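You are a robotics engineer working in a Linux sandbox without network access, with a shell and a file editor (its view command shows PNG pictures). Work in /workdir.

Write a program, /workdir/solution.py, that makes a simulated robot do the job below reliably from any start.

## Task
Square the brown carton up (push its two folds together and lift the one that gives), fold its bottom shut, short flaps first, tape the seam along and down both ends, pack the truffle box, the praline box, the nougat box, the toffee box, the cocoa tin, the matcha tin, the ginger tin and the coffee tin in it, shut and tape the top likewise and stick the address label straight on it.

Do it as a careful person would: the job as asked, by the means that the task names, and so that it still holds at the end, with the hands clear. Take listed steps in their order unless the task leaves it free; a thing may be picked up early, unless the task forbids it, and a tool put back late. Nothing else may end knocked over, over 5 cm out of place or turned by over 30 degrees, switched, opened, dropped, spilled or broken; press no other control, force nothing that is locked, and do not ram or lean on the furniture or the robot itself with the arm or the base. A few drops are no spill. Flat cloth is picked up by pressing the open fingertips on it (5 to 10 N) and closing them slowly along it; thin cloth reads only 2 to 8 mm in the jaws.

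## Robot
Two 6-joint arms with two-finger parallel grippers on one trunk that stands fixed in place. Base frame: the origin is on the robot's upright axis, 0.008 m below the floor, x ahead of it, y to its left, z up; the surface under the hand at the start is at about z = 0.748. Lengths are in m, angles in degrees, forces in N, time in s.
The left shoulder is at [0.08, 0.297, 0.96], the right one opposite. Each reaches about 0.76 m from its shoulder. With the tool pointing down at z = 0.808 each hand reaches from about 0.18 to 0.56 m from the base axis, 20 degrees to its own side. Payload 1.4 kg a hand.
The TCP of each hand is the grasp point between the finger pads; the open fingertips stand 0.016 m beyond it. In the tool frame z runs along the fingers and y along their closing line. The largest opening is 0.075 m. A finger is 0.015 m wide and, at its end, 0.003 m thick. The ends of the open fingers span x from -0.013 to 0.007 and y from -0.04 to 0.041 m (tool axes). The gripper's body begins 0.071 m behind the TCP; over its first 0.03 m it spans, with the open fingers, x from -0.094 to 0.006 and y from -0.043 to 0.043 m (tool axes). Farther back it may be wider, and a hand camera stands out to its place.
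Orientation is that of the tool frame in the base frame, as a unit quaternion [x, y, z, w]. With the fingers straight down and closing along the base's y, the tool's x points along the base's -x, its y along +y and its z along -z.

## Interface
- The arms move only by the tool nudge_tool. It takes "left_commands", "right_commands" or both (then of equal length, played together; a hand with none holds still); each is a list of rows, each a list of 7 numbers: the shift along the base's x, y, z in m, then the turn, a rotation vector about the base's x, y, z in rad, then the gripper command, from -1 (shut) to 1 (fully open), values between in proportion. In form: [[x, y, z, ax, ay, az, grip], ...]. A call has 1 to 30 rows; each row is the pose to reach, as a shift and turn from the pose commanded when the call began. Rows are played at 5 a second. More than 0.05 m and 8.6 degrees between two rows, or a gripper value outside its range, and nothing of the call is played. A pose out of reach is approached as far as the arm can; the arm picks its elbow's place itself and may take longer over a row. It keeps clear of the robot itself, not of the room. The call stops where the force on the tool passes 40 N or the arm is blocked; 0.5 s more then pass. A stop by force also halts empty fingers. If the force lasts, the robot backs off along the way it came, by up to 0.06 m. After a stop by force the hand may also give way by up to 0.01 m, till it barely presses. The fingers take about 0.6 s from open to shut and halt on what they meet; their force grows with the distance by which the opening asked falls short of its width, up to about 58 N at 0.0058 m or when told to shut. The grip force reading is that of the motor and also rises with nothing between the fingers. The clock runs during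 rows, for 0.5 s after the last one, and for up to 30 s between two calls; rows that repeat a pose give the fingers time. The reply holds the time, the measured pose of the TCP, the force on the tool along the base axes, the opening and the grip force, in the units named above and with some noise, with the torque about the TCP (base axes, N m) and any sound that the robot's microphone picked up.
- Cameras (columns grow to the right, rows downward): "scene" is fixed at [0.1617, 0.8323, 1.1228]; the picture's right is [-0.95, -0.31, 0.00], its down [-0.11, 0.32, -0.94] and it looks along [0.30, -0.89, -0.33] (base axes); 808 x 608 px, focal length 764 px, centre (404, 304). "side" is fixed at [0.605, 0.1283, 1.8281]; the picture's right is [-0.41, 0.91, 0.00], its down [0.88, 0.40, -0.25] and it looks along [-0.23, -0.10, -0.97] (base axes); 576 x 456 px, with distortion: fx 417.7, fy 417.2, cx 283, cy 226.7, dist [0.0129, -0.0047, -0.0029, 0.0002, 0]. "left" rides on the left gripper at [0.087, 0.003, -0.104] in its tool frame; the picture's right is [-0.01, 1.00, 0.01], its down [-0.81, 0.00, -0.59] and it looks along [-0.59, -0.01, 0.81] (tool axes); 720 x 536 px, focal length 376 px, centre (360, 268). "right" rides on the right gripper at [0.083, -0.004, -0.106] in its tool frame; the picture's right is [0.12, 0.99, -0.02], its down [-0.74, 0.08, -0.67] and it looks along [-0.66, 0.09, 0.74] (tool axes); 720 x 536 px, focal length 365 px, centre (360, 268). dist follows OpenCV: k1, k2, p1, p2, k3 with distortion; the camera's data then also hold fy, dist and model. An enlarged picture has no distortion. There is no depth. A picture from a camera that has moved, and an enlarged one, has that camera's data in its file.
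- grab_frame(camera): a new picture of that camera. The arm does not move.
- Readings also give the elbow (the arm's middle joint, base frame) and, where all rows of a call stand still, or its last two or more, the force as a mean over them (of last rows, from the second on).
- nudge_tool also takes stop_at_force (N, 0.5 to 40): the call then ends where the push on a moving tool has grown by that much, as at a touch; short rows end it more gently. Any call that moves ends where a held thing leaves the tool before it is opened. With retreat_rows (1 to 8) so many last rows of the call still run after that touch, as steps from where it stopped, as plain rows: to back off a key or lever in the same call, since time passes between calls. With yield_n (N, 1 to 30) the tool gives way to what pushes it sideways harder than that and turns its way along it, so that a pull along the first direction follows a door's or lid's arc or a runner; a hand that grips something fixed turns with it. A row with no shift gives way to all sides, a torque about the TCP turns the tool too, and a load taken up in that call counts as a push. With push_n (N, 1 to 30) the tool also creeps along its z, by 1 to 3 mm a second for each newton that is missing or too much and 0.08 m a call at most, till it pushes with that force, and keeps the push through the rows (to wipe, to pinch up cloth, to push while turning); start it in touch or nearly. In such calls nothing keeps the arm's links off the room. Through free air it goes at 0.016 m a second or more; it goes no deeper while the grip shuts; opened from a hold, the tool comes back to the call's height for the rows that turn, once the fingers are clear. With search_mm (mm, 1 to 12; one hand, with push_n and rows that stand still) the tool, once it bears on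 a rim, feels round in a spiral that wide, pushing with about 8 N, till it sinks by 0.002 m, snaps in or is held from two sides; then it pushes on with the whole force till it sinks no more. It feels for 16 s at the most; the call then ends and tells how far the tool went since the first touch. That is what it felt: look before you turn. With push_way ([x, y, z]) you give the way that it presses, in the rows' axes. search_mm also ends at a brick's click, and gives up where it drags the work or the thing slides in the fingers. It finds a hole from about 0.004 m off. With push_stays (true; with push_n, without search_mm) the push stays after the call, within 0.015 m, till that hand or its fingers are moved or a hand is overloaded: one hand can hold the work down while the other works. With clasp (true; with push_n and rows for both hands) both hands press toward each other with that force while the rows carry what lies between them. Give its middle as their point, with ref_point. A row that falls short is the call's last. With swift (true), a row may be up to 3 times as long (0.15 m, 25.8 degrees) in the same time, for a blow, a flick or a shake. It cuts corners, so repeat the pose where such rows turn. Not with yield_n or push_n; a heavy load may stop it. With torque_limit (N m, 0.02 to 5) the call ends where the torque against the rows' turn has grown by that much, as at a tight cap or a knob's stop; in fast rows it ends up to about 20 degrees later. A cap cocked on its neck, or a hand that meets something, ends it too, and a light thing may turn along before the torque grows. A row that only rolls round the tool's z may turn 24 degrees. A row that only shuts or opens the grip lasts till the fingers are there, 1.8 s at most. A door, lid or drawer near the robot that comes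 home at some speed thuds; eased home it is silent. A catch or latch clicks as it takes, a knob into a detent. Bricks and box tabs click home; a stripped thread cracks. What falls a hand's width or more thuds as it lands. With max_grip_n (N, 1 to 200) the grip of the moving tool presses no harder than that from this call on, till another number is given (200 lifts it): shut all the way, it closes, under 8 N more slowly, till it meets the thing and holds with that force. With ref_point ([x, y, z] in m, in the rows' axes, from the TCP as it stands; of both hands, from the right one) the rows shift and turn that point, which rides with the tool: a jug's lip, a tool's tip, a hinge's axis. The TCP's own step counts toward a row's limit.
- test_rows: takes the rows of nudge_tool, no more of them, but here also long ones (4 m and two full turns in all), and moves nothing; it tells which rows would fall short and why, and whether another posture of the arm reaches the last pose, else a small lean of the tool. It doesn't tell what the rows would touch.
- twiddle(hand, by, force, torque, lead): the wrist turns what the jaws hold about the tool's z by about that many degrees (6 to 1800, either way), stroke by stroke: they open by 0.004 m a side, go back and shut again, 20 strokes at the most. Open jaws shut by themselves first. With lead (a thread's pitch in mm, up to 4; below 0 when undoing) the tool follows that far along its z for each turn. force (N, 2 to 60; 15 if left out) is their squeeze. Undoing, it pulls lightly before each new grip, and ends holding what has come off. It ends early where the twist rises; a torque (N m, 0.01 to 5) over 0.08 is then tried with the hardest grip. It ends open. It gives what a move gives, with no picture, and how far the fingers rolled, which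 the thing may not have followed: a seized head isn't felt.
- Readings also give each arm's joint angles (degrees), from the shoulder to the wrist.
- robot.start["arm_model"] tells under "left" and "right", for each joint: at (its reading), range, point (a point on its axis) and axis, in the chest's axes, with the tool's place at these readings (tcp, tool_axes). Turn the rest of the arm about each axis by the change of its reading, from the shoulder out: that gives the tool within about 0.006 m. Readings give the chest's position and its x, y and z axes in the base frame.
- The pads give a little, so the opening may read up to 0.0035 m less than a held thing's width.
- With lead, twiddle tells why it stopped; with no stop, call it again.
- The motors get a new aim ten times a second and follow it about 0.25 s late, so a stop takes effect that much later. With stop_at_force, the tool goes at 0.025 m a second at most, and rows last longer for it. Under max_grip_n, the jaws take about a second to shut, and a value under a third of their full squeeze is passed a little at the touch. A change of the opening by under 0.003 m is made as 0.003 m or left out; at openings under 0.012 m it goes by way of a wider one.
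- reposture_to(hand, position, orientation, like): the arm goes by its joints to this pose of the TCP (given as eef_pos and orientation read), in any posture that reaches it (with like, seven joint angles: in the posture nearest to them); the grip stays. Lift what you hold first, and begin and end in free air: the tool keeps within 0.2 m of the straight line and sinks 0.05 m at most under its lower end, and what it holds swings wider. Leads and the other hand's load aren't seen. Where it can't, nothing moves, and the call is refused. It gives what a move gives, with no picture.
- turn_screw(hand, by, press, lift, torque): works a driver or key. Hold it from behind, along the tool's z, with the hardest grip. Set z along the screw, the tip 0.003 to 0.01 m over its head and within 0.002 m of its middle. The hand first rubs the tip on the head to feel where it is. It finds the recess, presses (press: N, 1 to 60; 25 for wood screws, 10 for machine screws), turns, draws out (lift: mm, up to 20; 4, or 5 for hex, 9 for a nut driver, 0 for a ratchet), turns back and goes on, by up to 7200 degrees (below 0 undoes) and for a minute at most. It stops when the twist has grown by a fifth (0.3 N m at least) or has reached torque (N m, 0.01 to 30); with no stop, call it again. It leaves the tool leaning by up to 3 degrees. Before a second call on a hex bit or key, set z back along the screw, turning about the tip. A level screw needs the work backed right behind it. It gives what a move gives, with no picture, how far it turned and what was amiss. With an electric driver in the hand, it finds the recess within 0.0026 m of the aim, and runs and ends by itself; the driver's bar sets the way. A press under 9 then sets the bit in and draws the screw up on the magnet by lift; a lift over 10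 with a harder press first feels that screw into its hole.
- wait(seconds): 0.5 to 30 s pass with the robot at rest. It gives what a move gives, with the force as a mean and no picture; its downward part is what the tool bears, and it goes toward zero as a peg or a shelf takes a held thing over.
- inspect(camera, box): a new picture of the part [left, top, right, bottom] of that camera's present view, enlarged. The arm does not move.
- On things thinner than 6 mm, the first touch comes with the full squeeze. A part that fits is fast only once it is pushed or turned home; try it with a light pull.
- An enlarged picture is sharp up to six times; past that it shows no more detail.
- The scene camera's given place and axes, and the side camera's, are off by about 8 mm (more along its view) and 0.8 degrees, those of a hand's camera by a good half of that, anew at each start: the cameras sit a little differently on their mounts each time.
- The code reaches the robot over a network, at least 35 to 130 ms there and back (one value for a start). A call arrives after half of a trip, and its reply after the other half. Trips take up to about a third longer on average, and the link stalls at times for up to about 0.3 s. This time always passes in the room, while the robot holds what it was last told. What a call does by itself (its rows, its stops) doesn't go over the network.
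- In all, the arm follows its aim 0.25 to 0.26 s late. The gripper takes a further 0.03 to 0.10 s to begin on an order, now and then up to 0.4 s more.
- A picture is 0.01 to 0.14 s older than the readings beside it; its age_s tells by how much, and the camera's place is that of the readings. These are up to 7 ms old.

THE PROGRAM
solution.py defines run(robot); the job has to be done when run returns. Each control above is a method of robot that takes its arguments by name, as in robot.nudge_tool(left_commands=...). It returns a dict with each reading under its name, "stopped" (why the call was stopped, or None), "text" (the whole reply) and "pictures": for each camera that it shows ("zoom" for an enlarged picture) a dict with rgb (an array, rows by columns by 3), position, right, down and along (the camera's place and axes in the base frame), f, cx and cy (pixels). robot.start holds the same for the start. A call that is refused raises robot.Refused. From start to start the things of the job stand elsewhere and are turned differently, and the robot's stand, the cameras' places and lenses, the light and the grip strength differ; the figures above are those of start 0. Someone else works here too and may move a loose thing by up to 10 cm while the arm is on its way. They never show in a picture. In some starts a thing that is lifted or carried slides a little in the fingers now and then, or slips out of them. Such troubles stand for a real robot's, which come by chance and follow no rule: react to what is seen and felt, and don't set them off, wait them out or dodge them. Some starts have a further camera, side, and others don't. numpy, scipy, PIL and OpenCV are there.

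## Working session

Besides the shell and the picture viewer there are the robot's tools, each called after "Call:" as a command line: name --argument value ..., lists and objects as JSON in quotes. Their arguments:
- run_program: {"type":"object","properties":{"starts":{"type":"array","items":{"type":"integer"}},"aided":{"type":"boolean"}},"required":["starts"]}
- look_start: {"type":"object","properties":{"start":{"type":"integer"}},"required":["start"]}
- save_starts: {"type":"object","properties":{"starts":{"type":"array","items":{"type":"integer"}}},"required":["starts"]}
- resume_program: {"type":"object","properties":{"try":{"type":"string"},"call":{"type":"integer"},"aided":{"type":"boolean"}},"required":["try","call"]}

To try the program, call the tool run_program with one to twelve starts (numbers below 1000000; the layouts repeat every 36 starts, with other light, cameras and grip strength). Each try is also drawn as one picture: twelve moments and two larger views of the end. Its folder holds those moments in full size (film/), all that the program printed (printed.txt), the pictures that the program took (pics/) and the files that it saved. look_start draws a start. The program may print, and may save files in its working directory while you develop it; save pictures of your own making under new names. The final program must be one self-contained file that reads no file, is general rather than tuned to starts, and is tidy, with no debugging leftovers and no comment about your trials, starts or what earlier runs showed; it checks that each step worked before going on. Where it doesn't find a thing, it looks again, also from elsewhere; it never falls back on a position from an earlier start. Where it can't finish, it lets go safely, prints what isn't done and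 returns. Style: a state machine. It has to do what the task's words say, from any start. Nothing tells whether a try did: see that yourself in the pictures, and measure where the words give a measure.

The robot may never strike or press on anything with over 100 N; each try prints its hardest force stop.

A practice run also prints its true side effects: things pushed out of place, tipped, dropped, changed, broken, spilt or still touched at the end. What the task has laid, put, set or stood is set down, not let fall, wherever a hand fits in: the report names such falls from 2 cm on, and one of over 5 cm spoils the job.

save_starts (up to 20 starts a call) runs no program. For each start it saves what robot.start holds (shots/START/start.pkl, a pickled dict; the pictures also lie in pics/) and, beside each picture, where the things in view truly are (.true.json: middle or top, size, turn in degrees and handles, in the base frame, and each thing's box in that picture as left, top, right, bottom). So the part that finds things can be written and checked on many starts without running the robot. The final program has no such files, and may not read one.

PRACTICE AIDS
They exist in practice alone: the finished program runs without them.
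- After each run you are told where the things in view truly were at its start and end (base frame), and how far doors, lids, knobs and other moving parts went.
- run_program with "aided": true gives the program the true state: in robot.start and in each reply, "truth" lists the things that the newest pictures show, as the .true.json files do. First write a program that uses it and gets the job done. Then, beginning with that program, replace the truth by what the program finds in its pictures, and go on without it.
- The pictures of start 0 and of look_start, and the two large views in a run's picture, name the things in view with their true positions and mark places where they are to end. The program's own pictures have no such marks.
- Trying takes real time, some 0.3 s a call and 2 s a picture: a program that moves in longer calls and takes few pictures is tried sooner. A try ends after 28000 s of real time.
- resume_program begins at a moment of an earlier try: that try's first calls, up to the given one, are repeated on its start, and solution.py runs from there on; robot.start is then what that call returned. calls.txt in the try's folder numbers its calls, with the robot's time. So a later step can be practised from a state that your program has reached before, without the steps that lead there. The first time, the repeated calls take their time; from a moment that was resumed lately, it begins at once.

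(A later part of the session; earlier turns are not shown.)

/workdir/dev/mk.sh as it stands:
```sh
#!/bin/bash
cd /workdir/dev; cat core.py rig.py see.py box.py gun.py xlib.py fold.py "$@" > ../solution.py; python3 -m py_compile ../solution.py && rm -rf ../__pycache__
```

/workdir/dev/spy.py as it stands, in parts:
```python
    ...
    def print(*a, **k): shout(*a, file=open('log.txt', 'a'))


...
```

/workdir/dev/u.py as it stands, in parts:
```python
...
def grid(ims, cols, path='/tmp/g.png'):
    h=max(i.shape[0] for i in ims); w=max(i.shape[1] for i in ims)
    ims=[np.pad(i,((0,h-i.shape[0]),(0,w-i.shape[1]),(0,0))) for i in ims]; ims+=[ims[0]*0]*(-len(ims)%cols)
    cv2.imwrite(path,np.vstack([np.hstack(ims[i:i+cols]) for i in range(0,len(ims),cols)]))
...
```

```bash
cd /workdir && cat dev/u.py | head -150; ls runs/129_start418/pics | tail -80 | tr '\n' ' '
```

```text
import os; os.environ['OPENBLAS_NUM_THREADS']='1'
import glob, pickle, time, json, sys
from PIL import Image
for f in sorted(glob.glob('/workdir/src/[0-9]*.py')): exec(compile(open(f).read(), f, 'exec'))
np.set_printoptions(precision=3, suppress=True, linewidth=170)
SURVEYED=[1,2,4,7,9,10,11,13,14,15,16,17]
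def start_of(n): return pickle.load(open(f'/workdir/shots/{n}/start.pkl','rb'))
def arms_of(n):
    s=start_of(n); return [Arm(h,s['arm_model'][h],s) for h in ('left','right')]
def survey_views(n, arms, names=None, run='059'):
    d=f'/workdir/runs/{run}_start{n}/'; out=[]
    for c in pickle.load(open(d+'log.pkl','rb')):
        if c['cam']=='side' or not c['name'] or (names and c['name'] not in names): continue
        for a,r in zip(arms,c['arms']): a.read_pose,a.read_q,a.width=Pose(r['p'],r['R']),r['q'],r['w']
        v=View(dict(c,rgb=np.array(Image.open(d+c['name']+'.png').convert('RGB'))),arms,{a.name:a for a in arms}.get(c['cam'])); v.name=c['name']; out.append(v)
    return out
def truth_of(n): return pickle.load(open(f'/workdir/runs/059_start{n}/truth.pkl','rb'))
def grid(ims, cols, path='/tmp/g.png'):
    h=max(i.shape[0] for i in ims); w=max(i.shape[1] for i in ims)
    ims=[np.pad(i,((0,h-i.shape[0]),(0,w-i.shape[1]),(0,0))) for i in ims]; ims+=[ims[0]*0]*(-len(ims)%cols)
    cv2.imwrite(path,np.vstack([np.hstack(ims[i:i+cols]) for i in range(0,len(ims),cols)]))
def drawn(found, w=400, crop=False):
    m,off,pl=found; v=m.view; im=v.rgb[:,:,::-1]; o=np.zeros(2)
    if crop:
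        c=(m.pixels.max(0)+m.pixels.min(0))/2; r=max((m.pixels.max(0)-m.pixels.min(0))*(.5,.67))+15; o=c-(r,r*.75)
        im=cv2.getRectSubPix(np.ascontiguousarray(im),(int(2*r),int(1.5*r)),tuple(map(float,c))); o=c-(np.array(im.shape[1::-1])-1)/2
    s=w/im.shape[1]; im=cv2.resize(im,None,fx=s,fy=s,interpolation=cv2.INTER_AREA if s<1 else cv2.INTER_CUBIC)
    for p,f,t in zip((m.pixels-o+.5)*s-.5,off,pl):
        cv2.circle(im,tuple(np.round(p*8).astype(int).tolist()),9,(0,255,0) if t>.4 and abs(f)<1.5 else (0,0,255) if t>.4 else (255,0,0),-1,cv2.LINE_AA,3)
    cv2.putText(im,getattr(v,'name',''),(3,14),0,.5,(0,255,255),1); return im
def show(fits, cols=3, w=500, crop=False):
    grid([drawn(f,w,crop) for fit in (fits if isinstance(fits,list) else [fits]) for f in fit.found],cols)
def calibrated(n):
    x=pickle.load(open('/workdir/dev/cal.pkl','rb'))[n]; arms=arms_of(n)
    arms[0].calibrate(x[4:19]); arms[1].calibrate(x[19:34]); V=survey_views(n,arms)
    for v in V:
        if not v.arm: v.pose=v.given@twist(x[34:])
    T=truth_of(n); t=T['brown carton']; G=flat(x[:3],x[3])@flat(vec(*t['centre'])-Z*BOARD/2,t['yaw']).inv()
    return arms,V,x,{k:flat(G@t['centre'],t['yaw']) for k,t in T.items() if 'yaw' in t and 'centre' in t}
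exec(compile(open('/workdir/dev/spy.py').read(),'/workdir/dev/spy.py','exec'))
def state(run,n=None):
    d='/workdir/runs/%s_start%s/'%tuple(run.split('_')); n=n or int(open(d+'index.txt').read().split('\n')[-2].split()[0]); return load(d+'s%d.pkl'%n)
def view(run,name):
    d,T=load('/workdir/runs/%s_start%s/v/%s.pkl'%(*run.split('_'),name)); v=View.__new__(View); v.__dict__.update(d); v.rgb=cv2.imdecode(d['rgb'],1); v.truth=T; return v
def why(arm,pose,blocks,opening=.045,hand=None):
    q,m=arm.solve(pose); S=Space(arm.chain,hand_balls(opening) if hand is None else hand,blocks); c,r=arm.chain.balls(q,S.hand); r=r+S.slack
    g=sorted(((b.distance(c[0,3:])-r[3:]).min(),i,int((b.distance(c[0,3:])-r[3:]).argmin())+3-len(arm.chain.link)) for i,b in enumerate(S.blocks))[:2]
    return 'm%.0f q%s '%(m,np.degrees(q).round().astype(int))+' '.join('gap%.0f blk%s ball%d'%(a*1e3,mm(S.blocks[i].pose.p),k) for a,i,k in g)
def unfolded(v,c,px=2000):
    """picture of left wall, top and right wall laid flat"""
    s,y=np.meshgrid(np.arange(-.225,.225,1/px),np.arange(.085,-.085,-1/px)); h=LONG/2+BOARD
    P=c.pose@np.column_stack([np.clip(s,-h,h).ravel(),y.ravel(),(BOARD-np.maximum(np.abs(s)-h,0)).ravel()])
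    uv=v.project(P)[0] if isinstance(v.project(P),tuple) else v.project(P)
    im=cv2.remap(v.rgb[:,:,::-1],uv[:,:2].reshape(*s.shape,2).astype(np.float32),None,cv2.INTER_LINEAR)
    for k in (-h-.05,-h,h,h+.05): cv2.line(im,(int((k+.225)*px),0),(int((k+.225)*px),25),(255,255,0),1); cv2.line(im,(int((k+.225)*px),im.shape[0]),(int((k+.225)*px),im.shape[0]-25),(255,255,0),1)
    return im
def truths(run):
    f=open('/workdir/runs/%s_start%s/truths.pkl'%tuple(run.split('_')),'rb'); out={}
    while True:
        try: n,t,a=pickle.load(f); out[n]=(t,a)
        except EOFError: return out
def inside(run, calls, n0=None):
    job=state(run,n0); T=truths(run); last={}
    for n in calls:
        if n not in T: continue
        t,a=T[n]; job.truth=t; m,yaw,*_=job.true_carton(); C=flat((*m[:2],job.table.z),yaw).inv()
        p=C@job.left.chain.pose(a[0][0]); s='%d tip%s z%s'%(n,mm(p@TIP),np.round(p.R[:2,2]*57).astype(int))
        for g in job.goods:
            k=t.get(g.name); q=C@(job.G@vec(*k['centre']))
            if abs(q[0])<.12 and abs(q[1])<.09:
                d=' %s%s y%.0f t%.0f'%(g.name[:4],mm(q),wrap(k.get('yaw',0)-yaw,90),k.get('tilt',0))
                if d!=last.get(g.name): s+=d; last[g.name]=d
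        print(s)
def labels(run, a, b):
    job=state(run); T=truths(run); last=None
    for n in range(a,b):
        if n not in T: continue
        job.truth=t=T[n][0]; m,yaw,*_=job.true_carton(); k=t['address label']
        s='%s y%.0f t%.0f z%s'%(mm(flat((*m[:2],job.table.z),yaw).inv()@(job.G@vec(*k['centre']))),wrap(k['yaw']+90-yaw,180),k['tilt'],mm(vec(*k['foot_top_z'])+job.G.p[2]-job.table.z))
        if s!=last: print(n,s); last=s
def stows(run):
    import re
    job=state(run); T=truths(run); L=open('/workdir/runs/%s_start%s/trace.txt'%tuple(run.split('_'))).read().split('\n')
    N=[(int(l.split()[0][1:]),l.split()[2]) for l in L if l]
    def at(n):
        job.truth=T[n][0]; m,yaw,*_=job.true_carton(); return flat((*m[:2],job.table.z),yaw)
    for i,(n,w) in enumerate(N):
        if w=='stow.lower' and not N[i-1][1].endswith(('lower','lower.settle')):
            e=next((k for k,v in N[i:] if v.endswith(('release','recover'))),n); a=N[i-1][0]; C0,C1=at(a),at(e)
            tip=lambda k,C: C.inv()@job.left.chain.pose(T[k][1][0][0])
            p=tip(e,C1)
            print(n,'top',mm((tip(a,C0)@TIP)[:2]),'down',mm(tip(n,C0)@TIP),'end',mm(p@TIP),'z',np.round(p.R[:2,2]*57).astype(int),'cam%+d'%np.sign(p.R[0,0]),'pushed',mm((C0.inv()@C1.p)[:2]),'%.0f'%(C1.yaw-C0.yaw),'age',a-min(T[a][0][k]['n'] for k in ('brown carton','brown carton back wall')))
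def fits_of(run):
    class U(pickle.Unpickler):
        def persistent_load(s,k): return globals()[k]
    f=open('/workdir/runs/%s_start%s/fits.pkl'%tuple(run.split('_')),'rb'); out=[]
    while True:
        try: out.append(U(f).load())
        except EOFError: return out
def cfit(views,guess,z):
    def carton(x): return guess.changed(None, x[4], **dict(zip(guess.folds, x[5:]))).placed(x[:3], x[3], guess.lying)
    fit = Fit(lambda x: carton(x).solids(), [*guess.middle[:2], z, guess.pose.yaw, guess.corner, *guess.folds.values()],[.02, .02, .002, 8, .01 if guess.closed else 12, 6, 6, 6, 6], views, (36, 24, 16, 10, 6, 4, 3))
    return fit
def jumps(run):
    job=state(run); T=truths(run); last={}
    W={int(l.split()[0][1:]):l.split()[2] for l in open('/workdir/runs/%s_start%s/trace.txt'%tuple(run.split('_')))}
    for n in sorted(T):
        t,a=T[n]
        for k,v in t.items():
            if not k.endswith(('box','tin','gun','label')) or v['n']!=n: continue
            c=job.G@vec(*v['centre']); H=[arm.chain.pose(x[0]) for arm,x in zip(job.arms,a)]; i=int(norm(H[1].p-c)<norm(H[0].p-c)); d=norm(H[i].p-c)
            up=v['foot_top_z'][0]+job.G.p[2]-job.table.z>.02; rel=H[i].inv()@c
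            if k in last:
                n0,c0,d0,up0,rel0=last[k]
                if not up and not up0 and norm(c-c0)>.012: print(run,n0,n,W.get(n),k,'moved',mm(c-c0),'hand at %.0f->%.0f'%(d0*1e3,d*1e3))
                if up and up0 and max(d,d0)<(.09 if 'gun' in k else .025) and norm(rel-rel0)>.005 and 'label' not in k: print(run,n0,n,W.get(n),k,'slid',mm(rel-rel0))
            last[k]=(n,c,d,up,rel)
def bends(run,side):
    T=truths(run); job=state(run); L=[l.split() for l in open('/workdir/runs/%s_start%s/trace.txt'%tuple(run.split('_')))]
    seq=[]
    for l in L+[['#0','','']]:
        n=int(l[0][1:])
        if l[2].endswith('.bend'):
            job.truth=T[n][0]; m,yaw,_,_,f,_=job.true_carton(); i=int(l[3][0]=='r'); C=flat(m+Z*WALL/2,yaw).inv(); p=C@job.arms[i].chain.pose(T[n][1][i][0])
            seq.append((n,p,f,l[3][0]))
        elif seq:
            y=(seq[0][1]@TIP)[1]
            if (y>.06 if side=='back' else y<-.06):
                s=np.sign(y); p=seq[0][1]
                print(run,seq[0][0],seq[0][3],'x%.0f'%((p@TIP)[0]*1e3),'z',np.round(p.R[:2,2]*57).astype(int),'cam',np.round(p.R[:2,0]*(1,s),1),' '.join('%.0f:%.0f,%.0f'%(f[side],((p@TIP)[1]*s-.08+.08*sin(f[side]))*1e3,((p@TIP)[2]-.08*cos(f[side]))*1e3) for n,p,f,_ in seq[:-1]))
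            seq=[]
def packed(run,n):
    job=state(run,n); t=job.truth; m,yaw,*_=job.true_carton(); C=flat((*m[:2],job.table.z),yaw).inv()
    print(run,n,' '.join('%s%s%s%s'%(g.name[:3],mm(C@(job.G@vec(*t[g.name]['centre']))),'y%.0f'%wrap(t[g.name].get('yaw',0)-yaw,90)*g.square,'t%.0f'%t[g.name]['tilt']*(t[g.name].get('tilt',0)>2))+'?'*(n-t[g.name]['n']>8) for g in job.goods))
def placings(run):
    import re
    d='/workdir/runs/%s_start%s/'%tuple(run.split('_')); T=truths(run); L=open(d+'trace.txt').read().split('\n'); S=[int(l.split()[0]) for l in open(d+'index.txt')]; out=[]
    for i,l in enumerate(L):
        if 'stow.release' in l:
            n=int(l.split()[0][1:]); j=state(run,min(k for k in S if k>n)); j0=state(run,max(k for k in S if k<n)); k=sum(g.packed for g in j0.goods)
            g=next((a for a,b in zip(j.goods,j0.goods) if a.packed and not b.packed),None)
            if not g: continue
            j.truth=T[n-2][0]; m,yaw,*_=j.true_carton(); C=flat((*m[:2],j.table.z),yaw).inv(); tip=j.left.chain.pose(T[n-2][1][0][0])@TIP; c=lambda t:j.G@vec(*t[g.name]['centre'])
            out.append('%+.0f:tip%.0f cart%+.0f grip%+.0f =%.0f'%tuple(1e3*vec(PLACES[k][1],(j.carton.pose.inv()@tip)[0],(C@j.carton.pose.p)[0],(C@c(j.truth)-C@tip)[0],(C@c(T[n+1][0]))[0])))
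    print(run,' | '.join(out[:6]))
def tape_checks(pat):
    import re
    for f in sorted(glob.glob('/workdir/runs/%s/log.txt'%pat)):
        run=f.split('/')[-2].replace('_start','_')
        for m in re.finditer(r'#(\d+) bare (\d+)',open(f).read()):
425_left.json 425_left.png 427_left.json 427_left.png 429_left.json 429_left.png 430_scene.json 430_scene.png 432_left.json 432_left.png 433_right.json 433_right.png 434_scene.json 434_scene.png 439_left.json 439_left.png 440_right.json 440_right.png 441_scene.json 441_scene.png 443_left.json 443_left.png 445_left.json 445_left.png 447_left.json 447_left.png 449_left.json 449_left.png 450_scene.json 450_scene.png 452_left.json 452_left.png 453_right.json 453_right.png 454_scene.json 454_scene.png 459_left.json 459_left.png 460_right.json 460_right.png 461_scene.json 461_scene.png 463_left.json 463_left.png 465_left.json 465_left.png 467_left.json 467_left.png 469_left.json 469_left.png 470_scene.json 470_scene.png 472_left.json 472_left.png 473_right.json 473_right.png 474_scene.json 474_scene.png 479_left.json 479_left.png 480_right.json 480_right.png 481_scene.json 481_scene.png 483_left.json 483_left.png 485_left.json 485_left.png 487_left.json 487_left.png 489_left.json 489_left.png 490_scene.json 490_scene.png 492_left.json 492_left.png 493_right.json 493_right.png 494_scene.json 494_scene.png 
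```

```bash
cd /workdir && grep -n "left the\|thud\|stopped" runs/129_start418/calls.txt | head; sed -n 325,365p runs/129_start418/calls.txt | cut -c1-220; ls runs/129_start418/pics | grep png | awk -F_ '$1>335 && $1<385' | tr '\n' ' '
```

```text
325 543.4 s nudge_tool
326 543.5 s grab_frame
327 543.6 s grab_frame
328 543.7 s grab_frame
329 549.4 s nudge_tool
330 550.4 s nudge_tool
331 550.5 s grab_frame
332 550.6 s grab_frame
333 550.7 s grab_frame
334 552.0 s nudge_tool
335 553.6 s nudge_tool
336 555.2 s nudge_tool
337 556.2 s nudge_tool
338 557.2 s nudge_tool
339 558.5 s nudge_tool
340 559.7 s nudge_tool
341 560.9 s nudge_tool
342 562.3 s nudge_tool
343 563.5 s nudge_tool
344 564.7 s nudge_tool
345 567.7 s nudge_tool
346 572.1 s nudge_tool
347 572.2 s grab_frame
348 572.5 s grab_frame
349 572.6 s grab_frame
350 578.7 s nudge_tool
351 579.7 s nudge_tool
352 579.8 s grab_frame
353 581.9 s nudge_tool
354 582.9 s nudge_tool
355 583.9 s nudge_tool
356 585.9 s nudge_tool
357 586.0 s grab_frame
358 587.9 s nudge_tool
359 589.8 s nudge_tool
360 590.6 s reposture_to
361 592.4 s nudge_tool
362 595.0 s nudge_tool
363 596.4 s nudge_tool
364 599.0 s nudge_tool
365 603.6 s nudge_tool
338_left.png 339_right.png 340_scene.png 342_left.png 343_right.png 344_scene.png 358_left.png 359_right.png 360_scene.png 363_left.png 364_right.png 365_scene.png 379_left.png 380_right.png 381_scene.png 384_right.png 
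```

```bash
cd /workdir && ls runs/129_start418/pics | grep png | awk -F_ '$1>380 && $1<425' | tr '\n' ' '; dev/q <<'E'
from u import *
d='/workdir/runs/129_start418/pics/'
import glob
fs=[f for f in sorted(glob.glob(d+'*.png')) if 380<int(f.split('/')[-1].split('_')[0])<404 and 'left' not in f]
print(fs)
grid([cv2.resize(cv2.imread(f),(560,420)) for f in fs[:6]],3)
E
```

```text
381_scene.png 384_right.png 389_right.png 399_left.png 400_right.png 401_scene.png 403_left.png 405_left.png 407_left.png 409_left.png 410_scene.png 412_left.png 413_right.png 414_scene.png 419_left.png 420_right.png 421_scene.png 423_left.png ['/workdir/runs/129_start418/pics/381_scene.png', '/workdir/runs/129_start418/pics/384_right.png', '/workdir/runs/129_start418/pics/389_right.png', '/workdir/runs/129_start418/pics/400_right.png', '/workdir/runs/129_start418/pics/401_scene.png']
```

View /tmp/g.png

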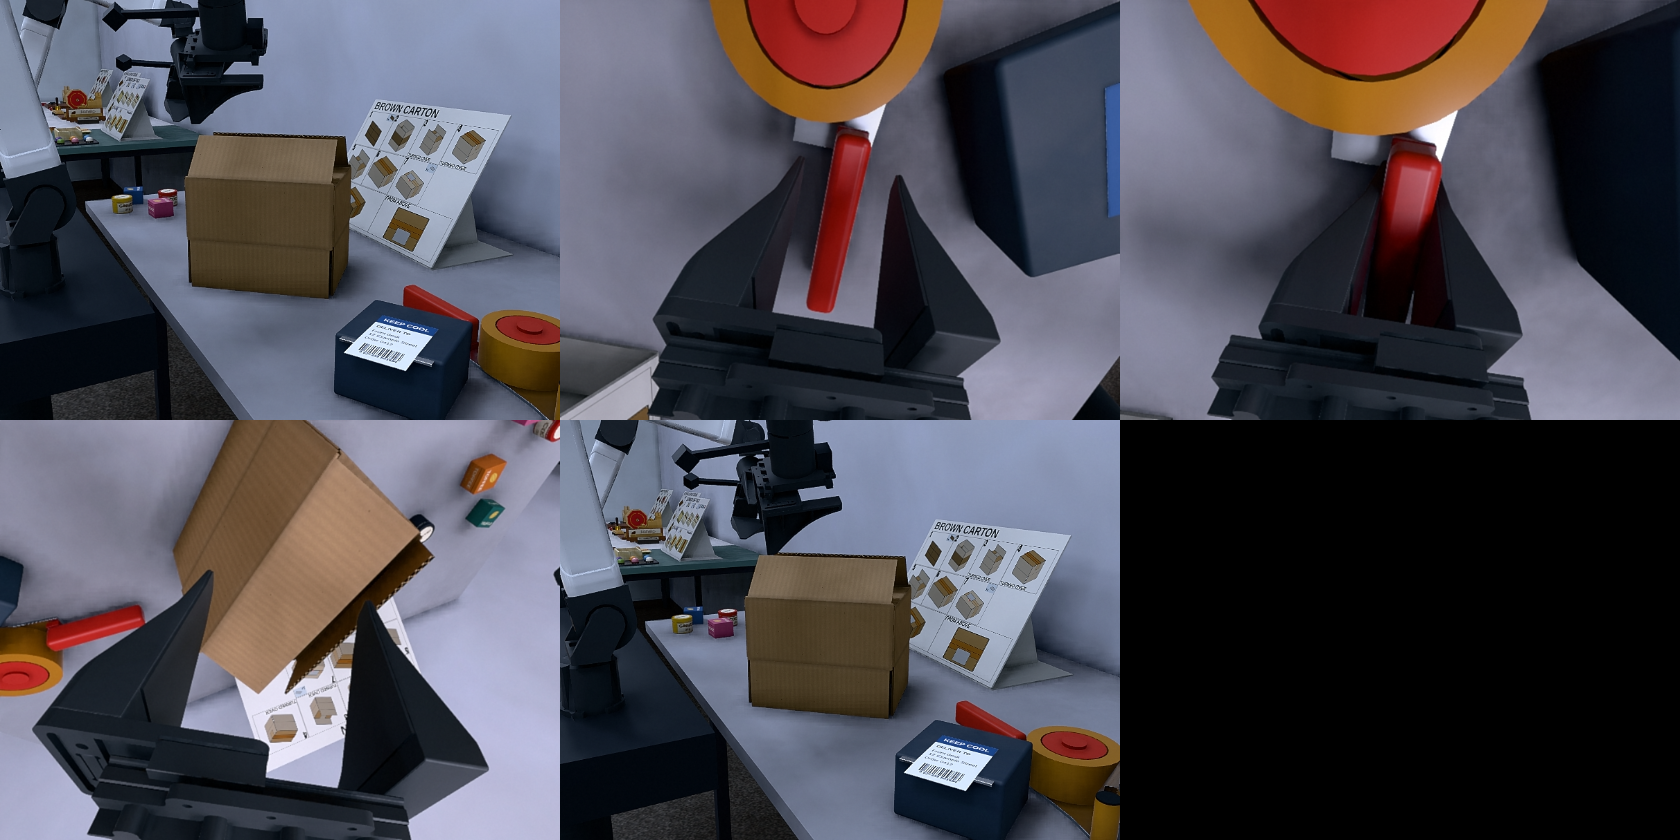

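```bash
cd /workdir && cat src/mk.sh; cat dev/spy.py | cut -c1-260; head -8 runs/123_start405/index.txt; dev/dr.sh 0 1 2 3 4 5 6 7 8 9 10 11 12 13 14 15 16 17 18 19 20 21 22 24 25 26 27 28 29 30 31 32 33 34 35 > /tmp/dry_before.txt 2>&1 &
sleep 1; nproc
```

```text
#!/bin/sh
# mk.sh            -> clean final program
# mk.sh 'python'   -> with the development layer and these extra lines
cd /workdir; cat src/[0-9]*.py > solution.py
if [ $# -gt 0 ]; then cat dev/spy.py >> solution.py; printf '%s\n' "$@" >> solution.py; fi
python3 -m py_compile solution.py


# ================================================================ development layer
import glob, io, os, pickle, time, traceback
np.set_printoptions(precision=3, suppress=True, linewidth=170)


def dumps(x):
    class P(pickle.Pickler):
        def persistent_id(s, o):
            if isinstance(o, type) and globals().get(o.__name__) is o and o.__name__ != 'Counter':
                return o.__name__
            if isinstance(o, np.ndarray) and o.dtype == np.uint8 and o.ndim == 3 and o.size > 1e6:
                return cv2.imencode('.jpg', o, [cv2.IMWRITE_JPEG_QUALITY, 97])[1].tobytes()
            if isinstance(o, Colour):
                return next((k for k in ('BROWN', 'RED', 'AMBER', 'NAVY', 'DARK', 'WHITE', 'CREAM') if globals()[k] is o), None)
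    f = io.BytesIO(); P(f, 4).dump(x); return f.getvalue()


def load(path):
    class U(pickle.Unpickler):
        def persistent_load(s, k): return cv2.imdecode(np.frombuffer(k, np.uint8), 1) if isinstance(k, bytes) else globals()[k]
    return U(open(path, 'rb')).load()


shout = print
if '__file__' not in globals() or 'dev' not in __file__:
    def print(*a, **k): shout(*a, file=open('log.txt', 'a'))


def mm(v): return '(' + ','.join('%.0f' % (k * 1e3) for k in v) + ')'


Thing.upset = False


class Spy(Job):
    LOUD, doubts, unknown, fetched = (), 0, [], []

    def __init__(s, robot):
        s.n, s.truth, s.G, s.t, s.cpu = 0, {}, Pose(), 0, time.process_time()
        s.note(robot.start)
        super().__init__(robot)

    def note(s, r):
        s.t = r.get('time', s.t)
        s.truth.update({t['name']: dict(t, n=s.n) for t in r.get('truth') or []})

    def call(s, name, **k):
        s.n += 1
        r = super().call(name, **k); s.note(r)
        if name == 'nudge_tool':
            s.extra += [l for l in r['text'].split('\n') if not (l.startswith(('left_', 'right_', 'chest', 'time', 'stops so far')) or 'joints allow' in l)]
            open('truths.pkl', 'ab').write(pickle.dumps((s.n, s.truth, [(a.q, a.width, a.force, a.nominal.solve(Pose(a.command.p + k[a.name + '_commands'][-1][:3], Rotation.from_rotvec(k[a.name + '_commands'][-1][3:6]).as_matrix() @ a.command.R))[0] + a.errors
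        return r

    def play(s, rows, **k):
        s.extra = []
        stopped = super().play(rows, **k)
        who = [f.name for f in traceback.extract_stack()[:-1] if f.name not in ('play', 'go', 'call', 'follow', 'move', 'approach')][-2:]
        line = '#%d %.0fs %s ' % (s.n, s.t, '.'.join(who)) + ' '.join(
            '%s%s e%s F%s w%.0f' % (a.name[0], mm(a.pose @ a.aim.at - Z * (s.table.z if s.table else 0)), mm(-a.lag()), mm(a.force / 1e3), a.width * 1e3)
            for a in rows) + ' | ' + s.carton_truth() + (' !! %s %s' % (stopped or '', s.extra) if s.extra or stopped else '')
        open('trace.txt', 'a').write(line + '\n')
        if stopped or any('rip' not in e for e in s.extra): print('  !!', s.n, '.'.join(who), stopped, [e[:90] for e in s.extra])
        return stopped

    def true_carton(s):
        T, c = s.truth, s.carton
        if c is None or 'brown carton back wall' not in T: return None
        middle = s.G @ ((vec(*T['brown carton']['centre']) + T['brown carton back wall']['centre']) / 2)
        flaps = [t for k, t in T.items() if k.endswith('flap')]
        yaw = c.pose.yaw + wrap(T['brown carton']['yaw'] + s.G.yaw - c.pose.yaw, 180)
        c = c.placed(vec(*middle[:2], s.table.z), yaw, c.lying)
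        near = {k: min(flaps, key=lambda t: norm(s.G @ vec(*t['pivot']) - c.hinge(k)[0].p)) for k in c.folds}
        return middle, yaw, T['brown carton']['tilt'], T['brown carton left wall']['now'], {k: t['now'] for k, t in near.items()}, near

    def carton_truth(s):
        try:
            middle, yaw, tilt, corner, folds, _ = s.true_carton()
            return 'T%s y%.0f t%.0f c%.0f f%s' % (mm(middle - Z * s.table.z), yaw, tilt, corner, '/'.join('%.0f' % f for f in folds.values())) + '?' * (s.n - min(s.truth[k]['n'] for k in ('brown carton', 'brown carton back wall', 'brown carton left wall')) > 3
        except Exception:
            return ''

    def look(s, arm=None):
        view = super().look(arm); view.name = '%d%s' % (s.n, arm.name[0] if arm else 's')
        d = dict(view.__dict__, rgb=cv2.imencode('.png', view.rgb, [cv2.IMWRITE_PNG_COMPRESSION, 1])[1], arm=arm and arm.name)
        os.makedirs('v', exist_ok=True); open('v/%s.pkl' % view.name, 'wb').write(dumps((d, s.truth)))
        return view

    def calibrate(s):
        views = super().calibrate()
        t = s.truth.get('brown carton')
        if t:
            s.G = flat(s.carton.foot, s.carton.pose.yaw) @ flat((vec(*t['centre']) + s.truth['brown carton back wall']['centre']) / 2 * (1, 1, 0) + Z * t['foot_top_z'][0], t['yaw']).inv()
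            print('gauge', mm(s.G @ s.carton.foot - s.carton.foot), '%.1f' % s.G.yaw)
        return views

    def true_pose(s, thing):
        t = s.truth.get({'tape gun': 'red tape gun', 'label feeder': 'address label'}.get(thing.name, thing.name))
        return t and flat(s.G @ vec(*t['centre']), t.get('yaw', 0) + s.G.yaw + 90 * (thing is s.feeder))

    def compare(s, thing, limit=0):
        t = s.true_pose(thing)
        if t and thing.pose:
            d, a = (thing.pose.p - t.p)[:2], 0 if isinstance(thing, Tin) else wrap(thing.pose.yaw - t.yaw, 90 if isinstance(thing, Box) else 360)
            if norm(d) > limit or abs(a) > limit * 1e3: print('  #%d %s off %s %.0f' % (s.n, thing.name, mm(d), a))

    def find(s, thing, views, allowed=True):
        r = super().find(thing, views, allowed)
        if allowed is True: s.compare(thing, .008) if r else print('  not found', thing.name)
        return r

    def review_goods(s):
        was = [g.pose for g in s.goods]; r = super().review_goods()
        for g, p in zip(s.goods, was):
            if g.pose is not p: print('  #%d MOVED %s by %s' % (s.n, g.name, mm(g.pose.p - p.p))); s.compare(g)
        return r

    def confirm(s, thing, arm):
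        try: return super().confirm(thing, arm)
        finally: s.compare(thing, .004)

    def fit_carton(s, views, guess, *a, **k):
        r = super().fit_carton(views, guess, *a, **k)
        open('fits.pkl', 'ab').write(dumps(([v.name for v in views], guess, s.table.z, s.G, s.truth, s.state)))
        s.fitted = max(getattr(s, 'fitted', (0, 0, 0)), (s.n, *r[:2]), key=lambda k: k[:2])
        return r

    def seen(s, tag):
        _, share, c = s.fitted
        print('  #%d %s %.2f %s y%.0f %s c%.0f f%s | %s' % (s.n, tag, share, mm(c.middle - Z * s.table.z), c.pose.yaw, 'LY' if c.lying else 'UP', c.corner,
                                                          '/'.join('%.0f' % f for f in c.folds.values()), s.carton_truth()))

    def see_carton(s, *others):
        try: return super().see_carton(*others)
        finally: s.seen('see')

    def confirm_carton(s, *a, **k):
        try: return super().confirm_carton(*a, **k)
        except Trouble:
            s.seen('CONF'); raise

    def see_roller(s):
        r = super().see_roller(); print('  #%d slip' % s.n, mm(s.right.grip @ r - Gun.ROLLER)); return r

    def bare_spots(s):
        r = super().bare_spots(); print('  #%d bare %d facing %.2f' % (s.n, r, unit(s.right.pose @ s.mounts[s.right].p - s.carton.hinge('right')[0].p) @ s.carton.pose.R[:, 0])); return r

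    def course(s):
        print('  places', [mm(p.foot[:2]) + '%.0f' % p.pose.yaw for p in s.places]); return super().course()

    def step(s):
        was = s.state
        super().step(); s.keep()
        print('= %s -> %s #%d %.0fs cpu%.0f' % (was, s.state, s.n, s.t, time.process_time() - s.cpu), flush=True)
        if UNTIL(s): s.state = None

    def keep(s):
        robot, s.robot = s.robot, None
        open('s%d.pkl' % s.n, 'wb').write(dumps(s)); s.robot = robot
        open('index.txt', 'a').write('%d %.2f %.4f %.4f\n' % (s.n, s.t, *s.left.read_pose.p[:2]))


def resumed(robot):
    """RESUME = folder pattern, e.g. '105_start4[46]'. Takes the last state saved before the resumed call."""
    r, found = robot.start, []
    for d in glob.glob('/workdir/runs/' + RESUME):
        calls = [(abs(float(l.split()[1]) - r['time']), int(l.split()[0])) for l in open(d + '/calls.txt') if l[0].isdigit()]
        dt, call = min(calls, key=lambda k: (round(k[0], 2), -k[1]))
        n = max((k for k in (int(l.split()[0]) for l in open(d + '/index.txt')) if k <= call), default=None)
        if n and dt < 25:
            job = load(d + '/s%d.pkl' % n)
            found.append((norm(np.array(job.left.model['tcp']) - r['arm_model']['left']['tcp']) + norm(np.array(job.right.model['tcp']) - r['arm_model']['right']['tcp']) + dt * 1e-3 if 'arm_model' in r else dt, d, n, job))
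    _, d, n, job = min(found, key=lambda k: k[0])
    job.robot, job.cpu = robot, time.process_time(); job.note(r); job.heard = []
    for a in job.arms:
        was = a.read_pose; a.read(r)
        if norm(was.p - a.read_pose.p) > .003: a.restart(); a.adrift = True
    shout('resumed', d[14:], n)
    return job


def run(robot):
    job = resumed(robot) if robot.start['time'] > 1 else Spy(robot)
    HOOK(job)
    try: job.run()
    except Exception as e:
        print(traceback.format_exc()); shout('CRASH', repr(e))
    shout('done', job.done, dict(job.failures), job.n)


def HOOK(job): pass
def UNTIL(job): return False
RESUME = 0
44 52.10 0.3053 -0.0139
74 123.50 0.4849 0.3649
94 162.90 0.4850 0.3650
116 208.30 0.4047 0.0937
120 212.30 0.3702 0.0751
132 234.00 0.3992 0.0913
149 266.00 0.3602 0.0966
167 297.50 0.3590 0.0960
2
```

```bash
cd /workdir && sed -n 95,315p src/1_core.py
```

```text
        return bearing(self.R[:, 0])

    def back(self, d):
        """The tool drawn back along its fingers."""
        return self + -d * self.R[:, 2]


def twist(x):
    return Pose(x[:3], expm(x[3:]))


def flat(p, yaw):
    return Pose(p, rot(Z, yaw))


# ---------------------------------------------------------------- kinematics

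TIP = vec(-.003, 0, .016)
STIFFNESS = vec(80, 80, 80, 10, 10, 10)


def tip_at(point, R, tip=TIP):
    return Pose(point - R @ tip, R)


def hand_balls(opening):
    """Balls (x, y, z, radius) that fill the gripper, in tool axes."""
    balls = []
    for z, xs, out, r in ((.011, (-.008, .002), .002, .005), (0, (-.009, .001), .003, .007),
                          (-.018, (-.022, -.002), .005, .010), (-.038, (-.048, -.026, -.005), .008, .013),
                          (-.058, (-.082, -.055, -.03, -.007), .011, .014)):
        balls += [(x, s * (opening / 2 + out), z, r) for x in xs for s in (1, -1)]
    balls += [(x, y, -.086, .023) for x in (-.075, -.044, -.013) for y in (-.024, .024)]
    balls += [(-.044, 0, -.125, .04), (-.044, 0, -.166, .042), (.095, 0, -.118, .019)]
    balls += [(x, 0, -.125, .009) for x in (.01, .03, .05, .07)]
    return np.array(balls)


class Chain:
    """One arm: base yaw, three pitch joints, wrist yaw and roll."""
    USED = [0, 1, 3, 4, 5, 6]
    LEVEL = np.radians([0, 0, 90, 0, 90, 0])

    def __init__(self, model, chest):
        used = self.USED
        self.limits = np.radians(model['range'])[used]
        self.zero = np.radians(model['at'])[used]
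        self.points = chest @ np.array(model['point'])[used]
        self.axes = np.array([unit(chest.R @ model['axis'][i]) for i in used])
        self.tool = chest @ Pose(model['tcp'], Rotation.from_matrix(np.array(model['tool_axes']).T).as_matrix())
        self.tool, self.points, self.axes = self.joints(self.LEVEL)
        self.zero = self.LEVEL
        base, shoulder, elbow, pitch, yaw, roll = self.points
        self.base, self.shoulder = base, shoulder
        self.upper, self.fore, self.neck = norm(elbow - shoulder), norm(pitch - elbow), yaw[0] - pitch[0]
        self.bend = math.atan2(pitch[2] - elbow[2], pitch[0] - elbow[0])
        centre = vec(yaw[0], roll[1], roll[2])
        self.wrist = self.tool.inv() @ centre
        self.sign = np.sign([self.axes[0, 2], 1, 1, 1, self.axes[4, 2], self.axes[5, 0]])
        links = [(1, shoulder + (elbow - shoulder) * s, .048 + .01 * s ** 3) for s in (0, .25, .5, .75, 1)]
        links += [(2, pitch - X * d, .04 + .06 * d) for d in (0, .05, .1, .15, .2)]
        links += [(3, centre + Z * .055, .04), (3, (pitch + centre) / 2 + Z * .035, .036)]
        self.link, self.link_ball = [k[0] for k in links], np.array([[*k[1], k[2]] for k in links])

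    def frames(self, Q):
        """Turn and shift of each link for rows of joint angles."""
        R, t, out = np.eye(3)[None], np.zeros((1, 3)), []
        for axis, point, a in zip(self.axes, self.points, (np.atleast_2d(Q) - self.zero).T):
            K = np.array([[0, -axis[2], axis[1]], [axis[2], 0, -axis[0]], [-axis[1], axis[0], 0]])
            step = np.eye(3) + np.sin(a)[:, None, None] * K + (1 - np.cos(a))[:, None, None] * (K @ K)
            t = t + (R @ (point - step @ point)[..., None])[..., 0]
            R = R @ step
            out.append((R, t))
        return out

    def joints(self, q):
        links = [Pose(t[0], R[0]) for R, t in self.frames(q)]
        return (links[-1] @ self.tool, np.array([k @ p for k, p in zip(links, self.points)]),
                np.array([k.R @ a for k, a in zip(links, self.axes)]))

    def pose(self, q):
        R, t = self.frames(q)[-1]
        return Pose(t[0], R[0]) @ self.tool

    def balls(self, Q, hand):
        """Centres (rows, balls, 3) and radii of the arm's balls, then of the given ones of the hand."""
        links = self.frames(Q)
        arm = np.stack([links[i][0] @ b[:3] + links[i][1] for i, b in zip(self.link, self.link_ball)], 1)
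        R, t = links[-1]
        tool = (self.tool @ hand[:, :3]) @ R.transpose(0, 2, 1) + t[:, None]
        return np.concatenate([arm, tool], 1), np.r_[self.link_ball[:, 3], hand[:, 3]]

    def solve_all(self, P, R):
        """Joint angles for rows of tool places and axes, and their margins in degrees (below 0: out of reach)."""
        w = P + R @ self.wrist - self.base
        turn = np.arctan2(w[:, 1], w[:, 0])
        c, s = np.cos(turn), np.sin(turn)
        yaw = np.arcsin(np.clip(c * R[:, 1, 2] - s * R[:, 0, 2], -1, 1))
        pitch = (np.arctan2(-R[:, 2, 2], c * R[:, 0, 2] + s * R[:, 1, 2]) + np.pi / 2) % (2 * np.pi) - np.pi / 2
        roll = np.arctan2(c * R[:, 1, 0] - s * R[:, 0, 0], c * R[:, 1, 1] - s * R[:, 0, 1])
        a = np.hypot(w[:, 0], w[:, 1]) - (self.shoulder[0] - self.base[0]) - self.neck * np.cos(pitch)
        b = w[:, 2] - (self.shoulder[2] - self.base[2]) + self.neck * np.sin(pitch)
        d = np.hypot(a, b)
        elbow = np.arccos(np.clip((d * d - self.upper ** 2 - self.fore ** 2) / (2 * self.upper * self.fore), -1, 1))
        lift = np.arctan2(a, b) - np.arctan2(self.fore * np.sin(elbow), self.upper + self.fore * np.cos(elbow))
        elbow += self.bend - np.pi / 2
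        Q = self.LEVEL + self.sign * np.column_stack([turn, lift, elbow, pitch - lift - elbow, yaw, roll])
        margin = np.degrees(np.minimum(Q - self.limits[:, 0], self.limits[:, 1] - Q).min(1))
        return Q, np.minimum(margin, (self.upper + self.fore - d) * 1000)

    def solve(self, pose):
        Q, margin = self.solve_all(pose.p[None], pose.R[None])
        return Q[0], margin[0]

    def strain(self, q, forces):
        """How far the soft joints give while the arm exerts (force, point) pairs."""
        _, points, axes = self.joints(q)
        return sum(np.sum(axes * np.cross(at - points, force), 1) for force, at in forces) / STIFFNESS


# ---------------------------------------------------------------- room and paths

class Block:
    """An obstacle: a box with a pose and half sizes."""

    def __init__(self, pose, half):
        self.pose, self.half = pose, np.array(half, float)

    def distance(self, points):
        x, y, z = np.moveaxis(np.abs((points - self.pose.p) @ self.pose.R) - self.half, -1, 0)
        return np.sqrt(sum(np.maximum(d, 0) ** 2 for d in (x, y, z))) + np.minimum(np.maximum(np.maximum(x, y), z), 0)


ROBOT = [Block(Pose(middle), half) for middle, half in (
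    ((.02, 0, .62), (.135, .49, .275)), ((.06, .3, .94), (.055, .06, .05)), ((.06, -.3, .94), (.055, .06, .05)),
    ((-.03, 0, 1.2), (.035, .04, .5)), ((-.03, 0, 1.56), (.12, .12, .1)))]


def gap_between(a, b):
    """Least gap between two sets of balls, row by row."""
    squares = (a[0] ** 2).sum(2)[:, :, None] + (b[0] ** 2).sum(2)[:, None] - 2 * a[0] @ b[0].swapaxes(1, 2)
    return (np.sqrt(np.abs(squares)) - a[1][:, None] - b[1]).reshape(len(squares), -1).min(1)


class Space:
    """The room as one arm has it, with its hand's balls and the other arm's. The robot keeps its body clear of open fingers."""
    OPEN_FINGERS = hand_balls(.075)[[4, 5, 10, 11, 18, 19, 24, 25]] + (0, 0, 0, .012)

    def __init__(self, chain, hand, blocks, other=None):
        self.chain, self.hand, self.blocks, self.other = chain, np.vstack([hand, self.OPEN_FINGERS]), ROBOT + list(blocks), other
        self.slack = np.r_[np.full(len(chain.link), .008), np.clip(np.linalg.norm(self.hand[:, :3], axis=1) * .05, 0, .008)]
        self.middles, self.spans = np.array([(b.pose.p, np.abs(b.pose.R) @ b.half) for b in self.blocks]).swapaxes(0, 1)

    def gaps(self, Q):
        """The least gap in each posture, as far as it is under 0.03 m."""
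        centres, radii = self.chain.balls(Q, self.hand)
        centres, radii, own = centres[:, 2:], (radii + self.slack)[2:], len(self.chain.link) - 2
        low, high = centres.min(0), centres.max(0)
        middle, span = (low + high) / 2, (high - low) / 2 + radii[:, None] + .03
        real = -len(self.OPEN_FINGERS)
        gap = np.minimum(.03, .02 + gap_between((centres[:, :3], radii[:3]), (centres[:, own:real], radii[own:real])))
        close = (np.abs(middle - self.middles[:, None]) < span + self.spans[:, None]).all(2)
        close[:, 0] = close[len(ROBOT):, real:] = False
        for block, near in zip(self.blocks, close):
            if near.any():
                gap = np.minimum(gap, (block.distance(centres[:, near]) - radii[near]).min(1))
        if self.other is not None:
            close = (np.abs(middle - self.other[0][0, :, None]) < span + self.other[1][:, None, None]).all(2)
            close[:, real:] = False
            if close.any():
                near, theirs = close.any(0), close.any(1)
                gap = np.minimum(gap, gap_between((centres[:, near], radii[near]), (self.other[0][:, theirs], self.other[1][theirs])))
        return gap

    def route(self, q0, q1, margin=.02, shunned=()):
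        """Joint way points from q0 to q1, round the shunned blocks if that can be. Near its ends the way may be as tight as they are."""
        ends, spaces = np.array([q0, q1]), [self] + ([Space(self.chain, self.hand, shunned)] if shunned else [])
        tights = [np.minimum(space.gaps(ends) - .001, margin) for space in spaces]

        def free(a, b):
            Q = np.linspace(a, b, int(np.abs(b - a).max() / .025) + 2)
            wider = np.maximum(np.abs(Q[:, None] - ends).max(2) - .03, 0) * .03
            return all((space.gaps(Q) >= np.minimum((tight + wider).min(1), margin)).all() for space, tight in zip(spaces, tights))

        if free(q0, q1):
            return [q0, q1]
        rng = np.random.default_rng(0)
        low = np.maximum(self.chain.limits[:, 0] + .1, ends.min(0) - .8)
        high = np.minimum(self.chain.limits[:, 1] - .1, ends.max(0) + .8)
        low[2] = max(low[2], .5)
        trees = [[(q0, None)], [(q1, None)]]
        for i in range(500 if shunned else 2000):
            tree, other = trees[i % 2], trees[1 - i % 2]
            aim = rng.uniform(low, high)
            near = min(tree, key=lambda node: norm(node[0] - aim))
            new = near[0] + (aim - near[0]) * min(1, rng.uniform(.15, .7) / norm(aim - near[0]))
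            if not free(near[0], new):
                continue
            tree.append((new, near))
            meet = min(other, key=lambda node: norm(node[0] - new))
            if free(new, meet[0]):
                halves = [[], []]
                for half, node in ((halves[i % 2], tree[-1]), (halves[1 - i % 2], meet)):
                    while node:
                        half.append(node[0])
                        node = node[1]
                return shortened(halves[0][::-1] + halves[1], free, rng)
        return self.route(q0, q1, margin if shunned else margin / 2) if margin > .008 else None


def shortened(way, free, rng):
    for _ in range(60):
        if len(way) < 3:
            break
        i, j = sorted(rng.choice(len(way) - 1, 2, replace=False))
        a, b = (way[k] + (way[k + 1] - way[k]) * rng.uniform() for k in (i, j))
        if free(way[i], way[j + 1]):
            way = way[:i + 1] + way[j + 1:]
        elif free(a, b):
            way = way[:i + 1] + [a, b] + way[j + 1:]
    return way
```

```bash
cd /workdir && sleep 200; cat /tmp/dry_before.txt | cut -c1-150 | head -40; cat dev/dr.sh; cat dev/ed.py; head -3 runs/123_start405/index.txt; sed -n 44,46p runs/123_start405/calls.txt
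```

```text
#!/bin/bash
cd /workdir/dev; a=(); b=(); i=0; for n in ${@:-1 2 4 7 9 10 11 13 14 15 16 17}; do if ((i++%2)); then a+=($n); else b+=($n); fi; done
: > /tmp/d1.txt; ([ ${#a[@]} -gt 0 ] && timeout 550 python3 dry.py ${a[@]} > /tmp/d1.txt 2>&1 &  timeout 550 python3 dry.py ${b[@]} > /tmp/d2.txt 2>&1; wait); cat /tmp/d1.txt /tmp/d2.txt | sed -E 's/ [a-z_]*:(1.0|0.[6-9])(\/[0-9]s)?//g; s/0\././g' | cut -c1-420
"""ed(file, old, new): exact single replacement in src."""
import glob
def ed(part, old, new):
    f,=glob.glob('/workdir/src/%s_*.py'%part) if not str(part).endswith('.py') else ['/workdir/dev/'+part]
    s=open(f).read(); assert s.count(old)==1,(f,s.count(old),old[:70]); open(f,'w').write(s.replace(old,new))
def put(part, name, new):
    """Replace the whole def/class called name (Class.method allowed as just method if unique)."""
    import ast
    f,=glob.glob('/workdir/src/%s_*.py'%part) if not str(part).endswith('.py') else ['/workdir/dev/'+part]
    s=open(f).read(); tree=ast.parse(s); scope=tree
    if '.' in name:
        c,name=name.split('.'); scope,=[n for n in tree.body if getattr(n,'name',0)==c]
    cands=[n for top in scope.body for n in [top]+(top.body if isinstance(top,ast.ClassDef) else []) if getattr(n,'name',0)==name]
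    assert len(cands)==1,(name,len(cands)); n=cands[0]; L=s.split('\n'); a=min([n.lineno]+[d.lineno for d in n.decorator_list])-1
    new=new.strip('\n'); L[a:n.end_lineno+(0 if new else 1+(n.col_offset==0))]=new.split('\n') if new else []
    open(f,'w').write('\n'.join(L))
44 52.10 0.3053 -0.0139
74 123.50 0.4849 0.3649
94 162.90 0.4850 0.3650
44 52.4 s grab_frame
45 75.8 s nudge_tool
46 76.8 s nudge_tool
```

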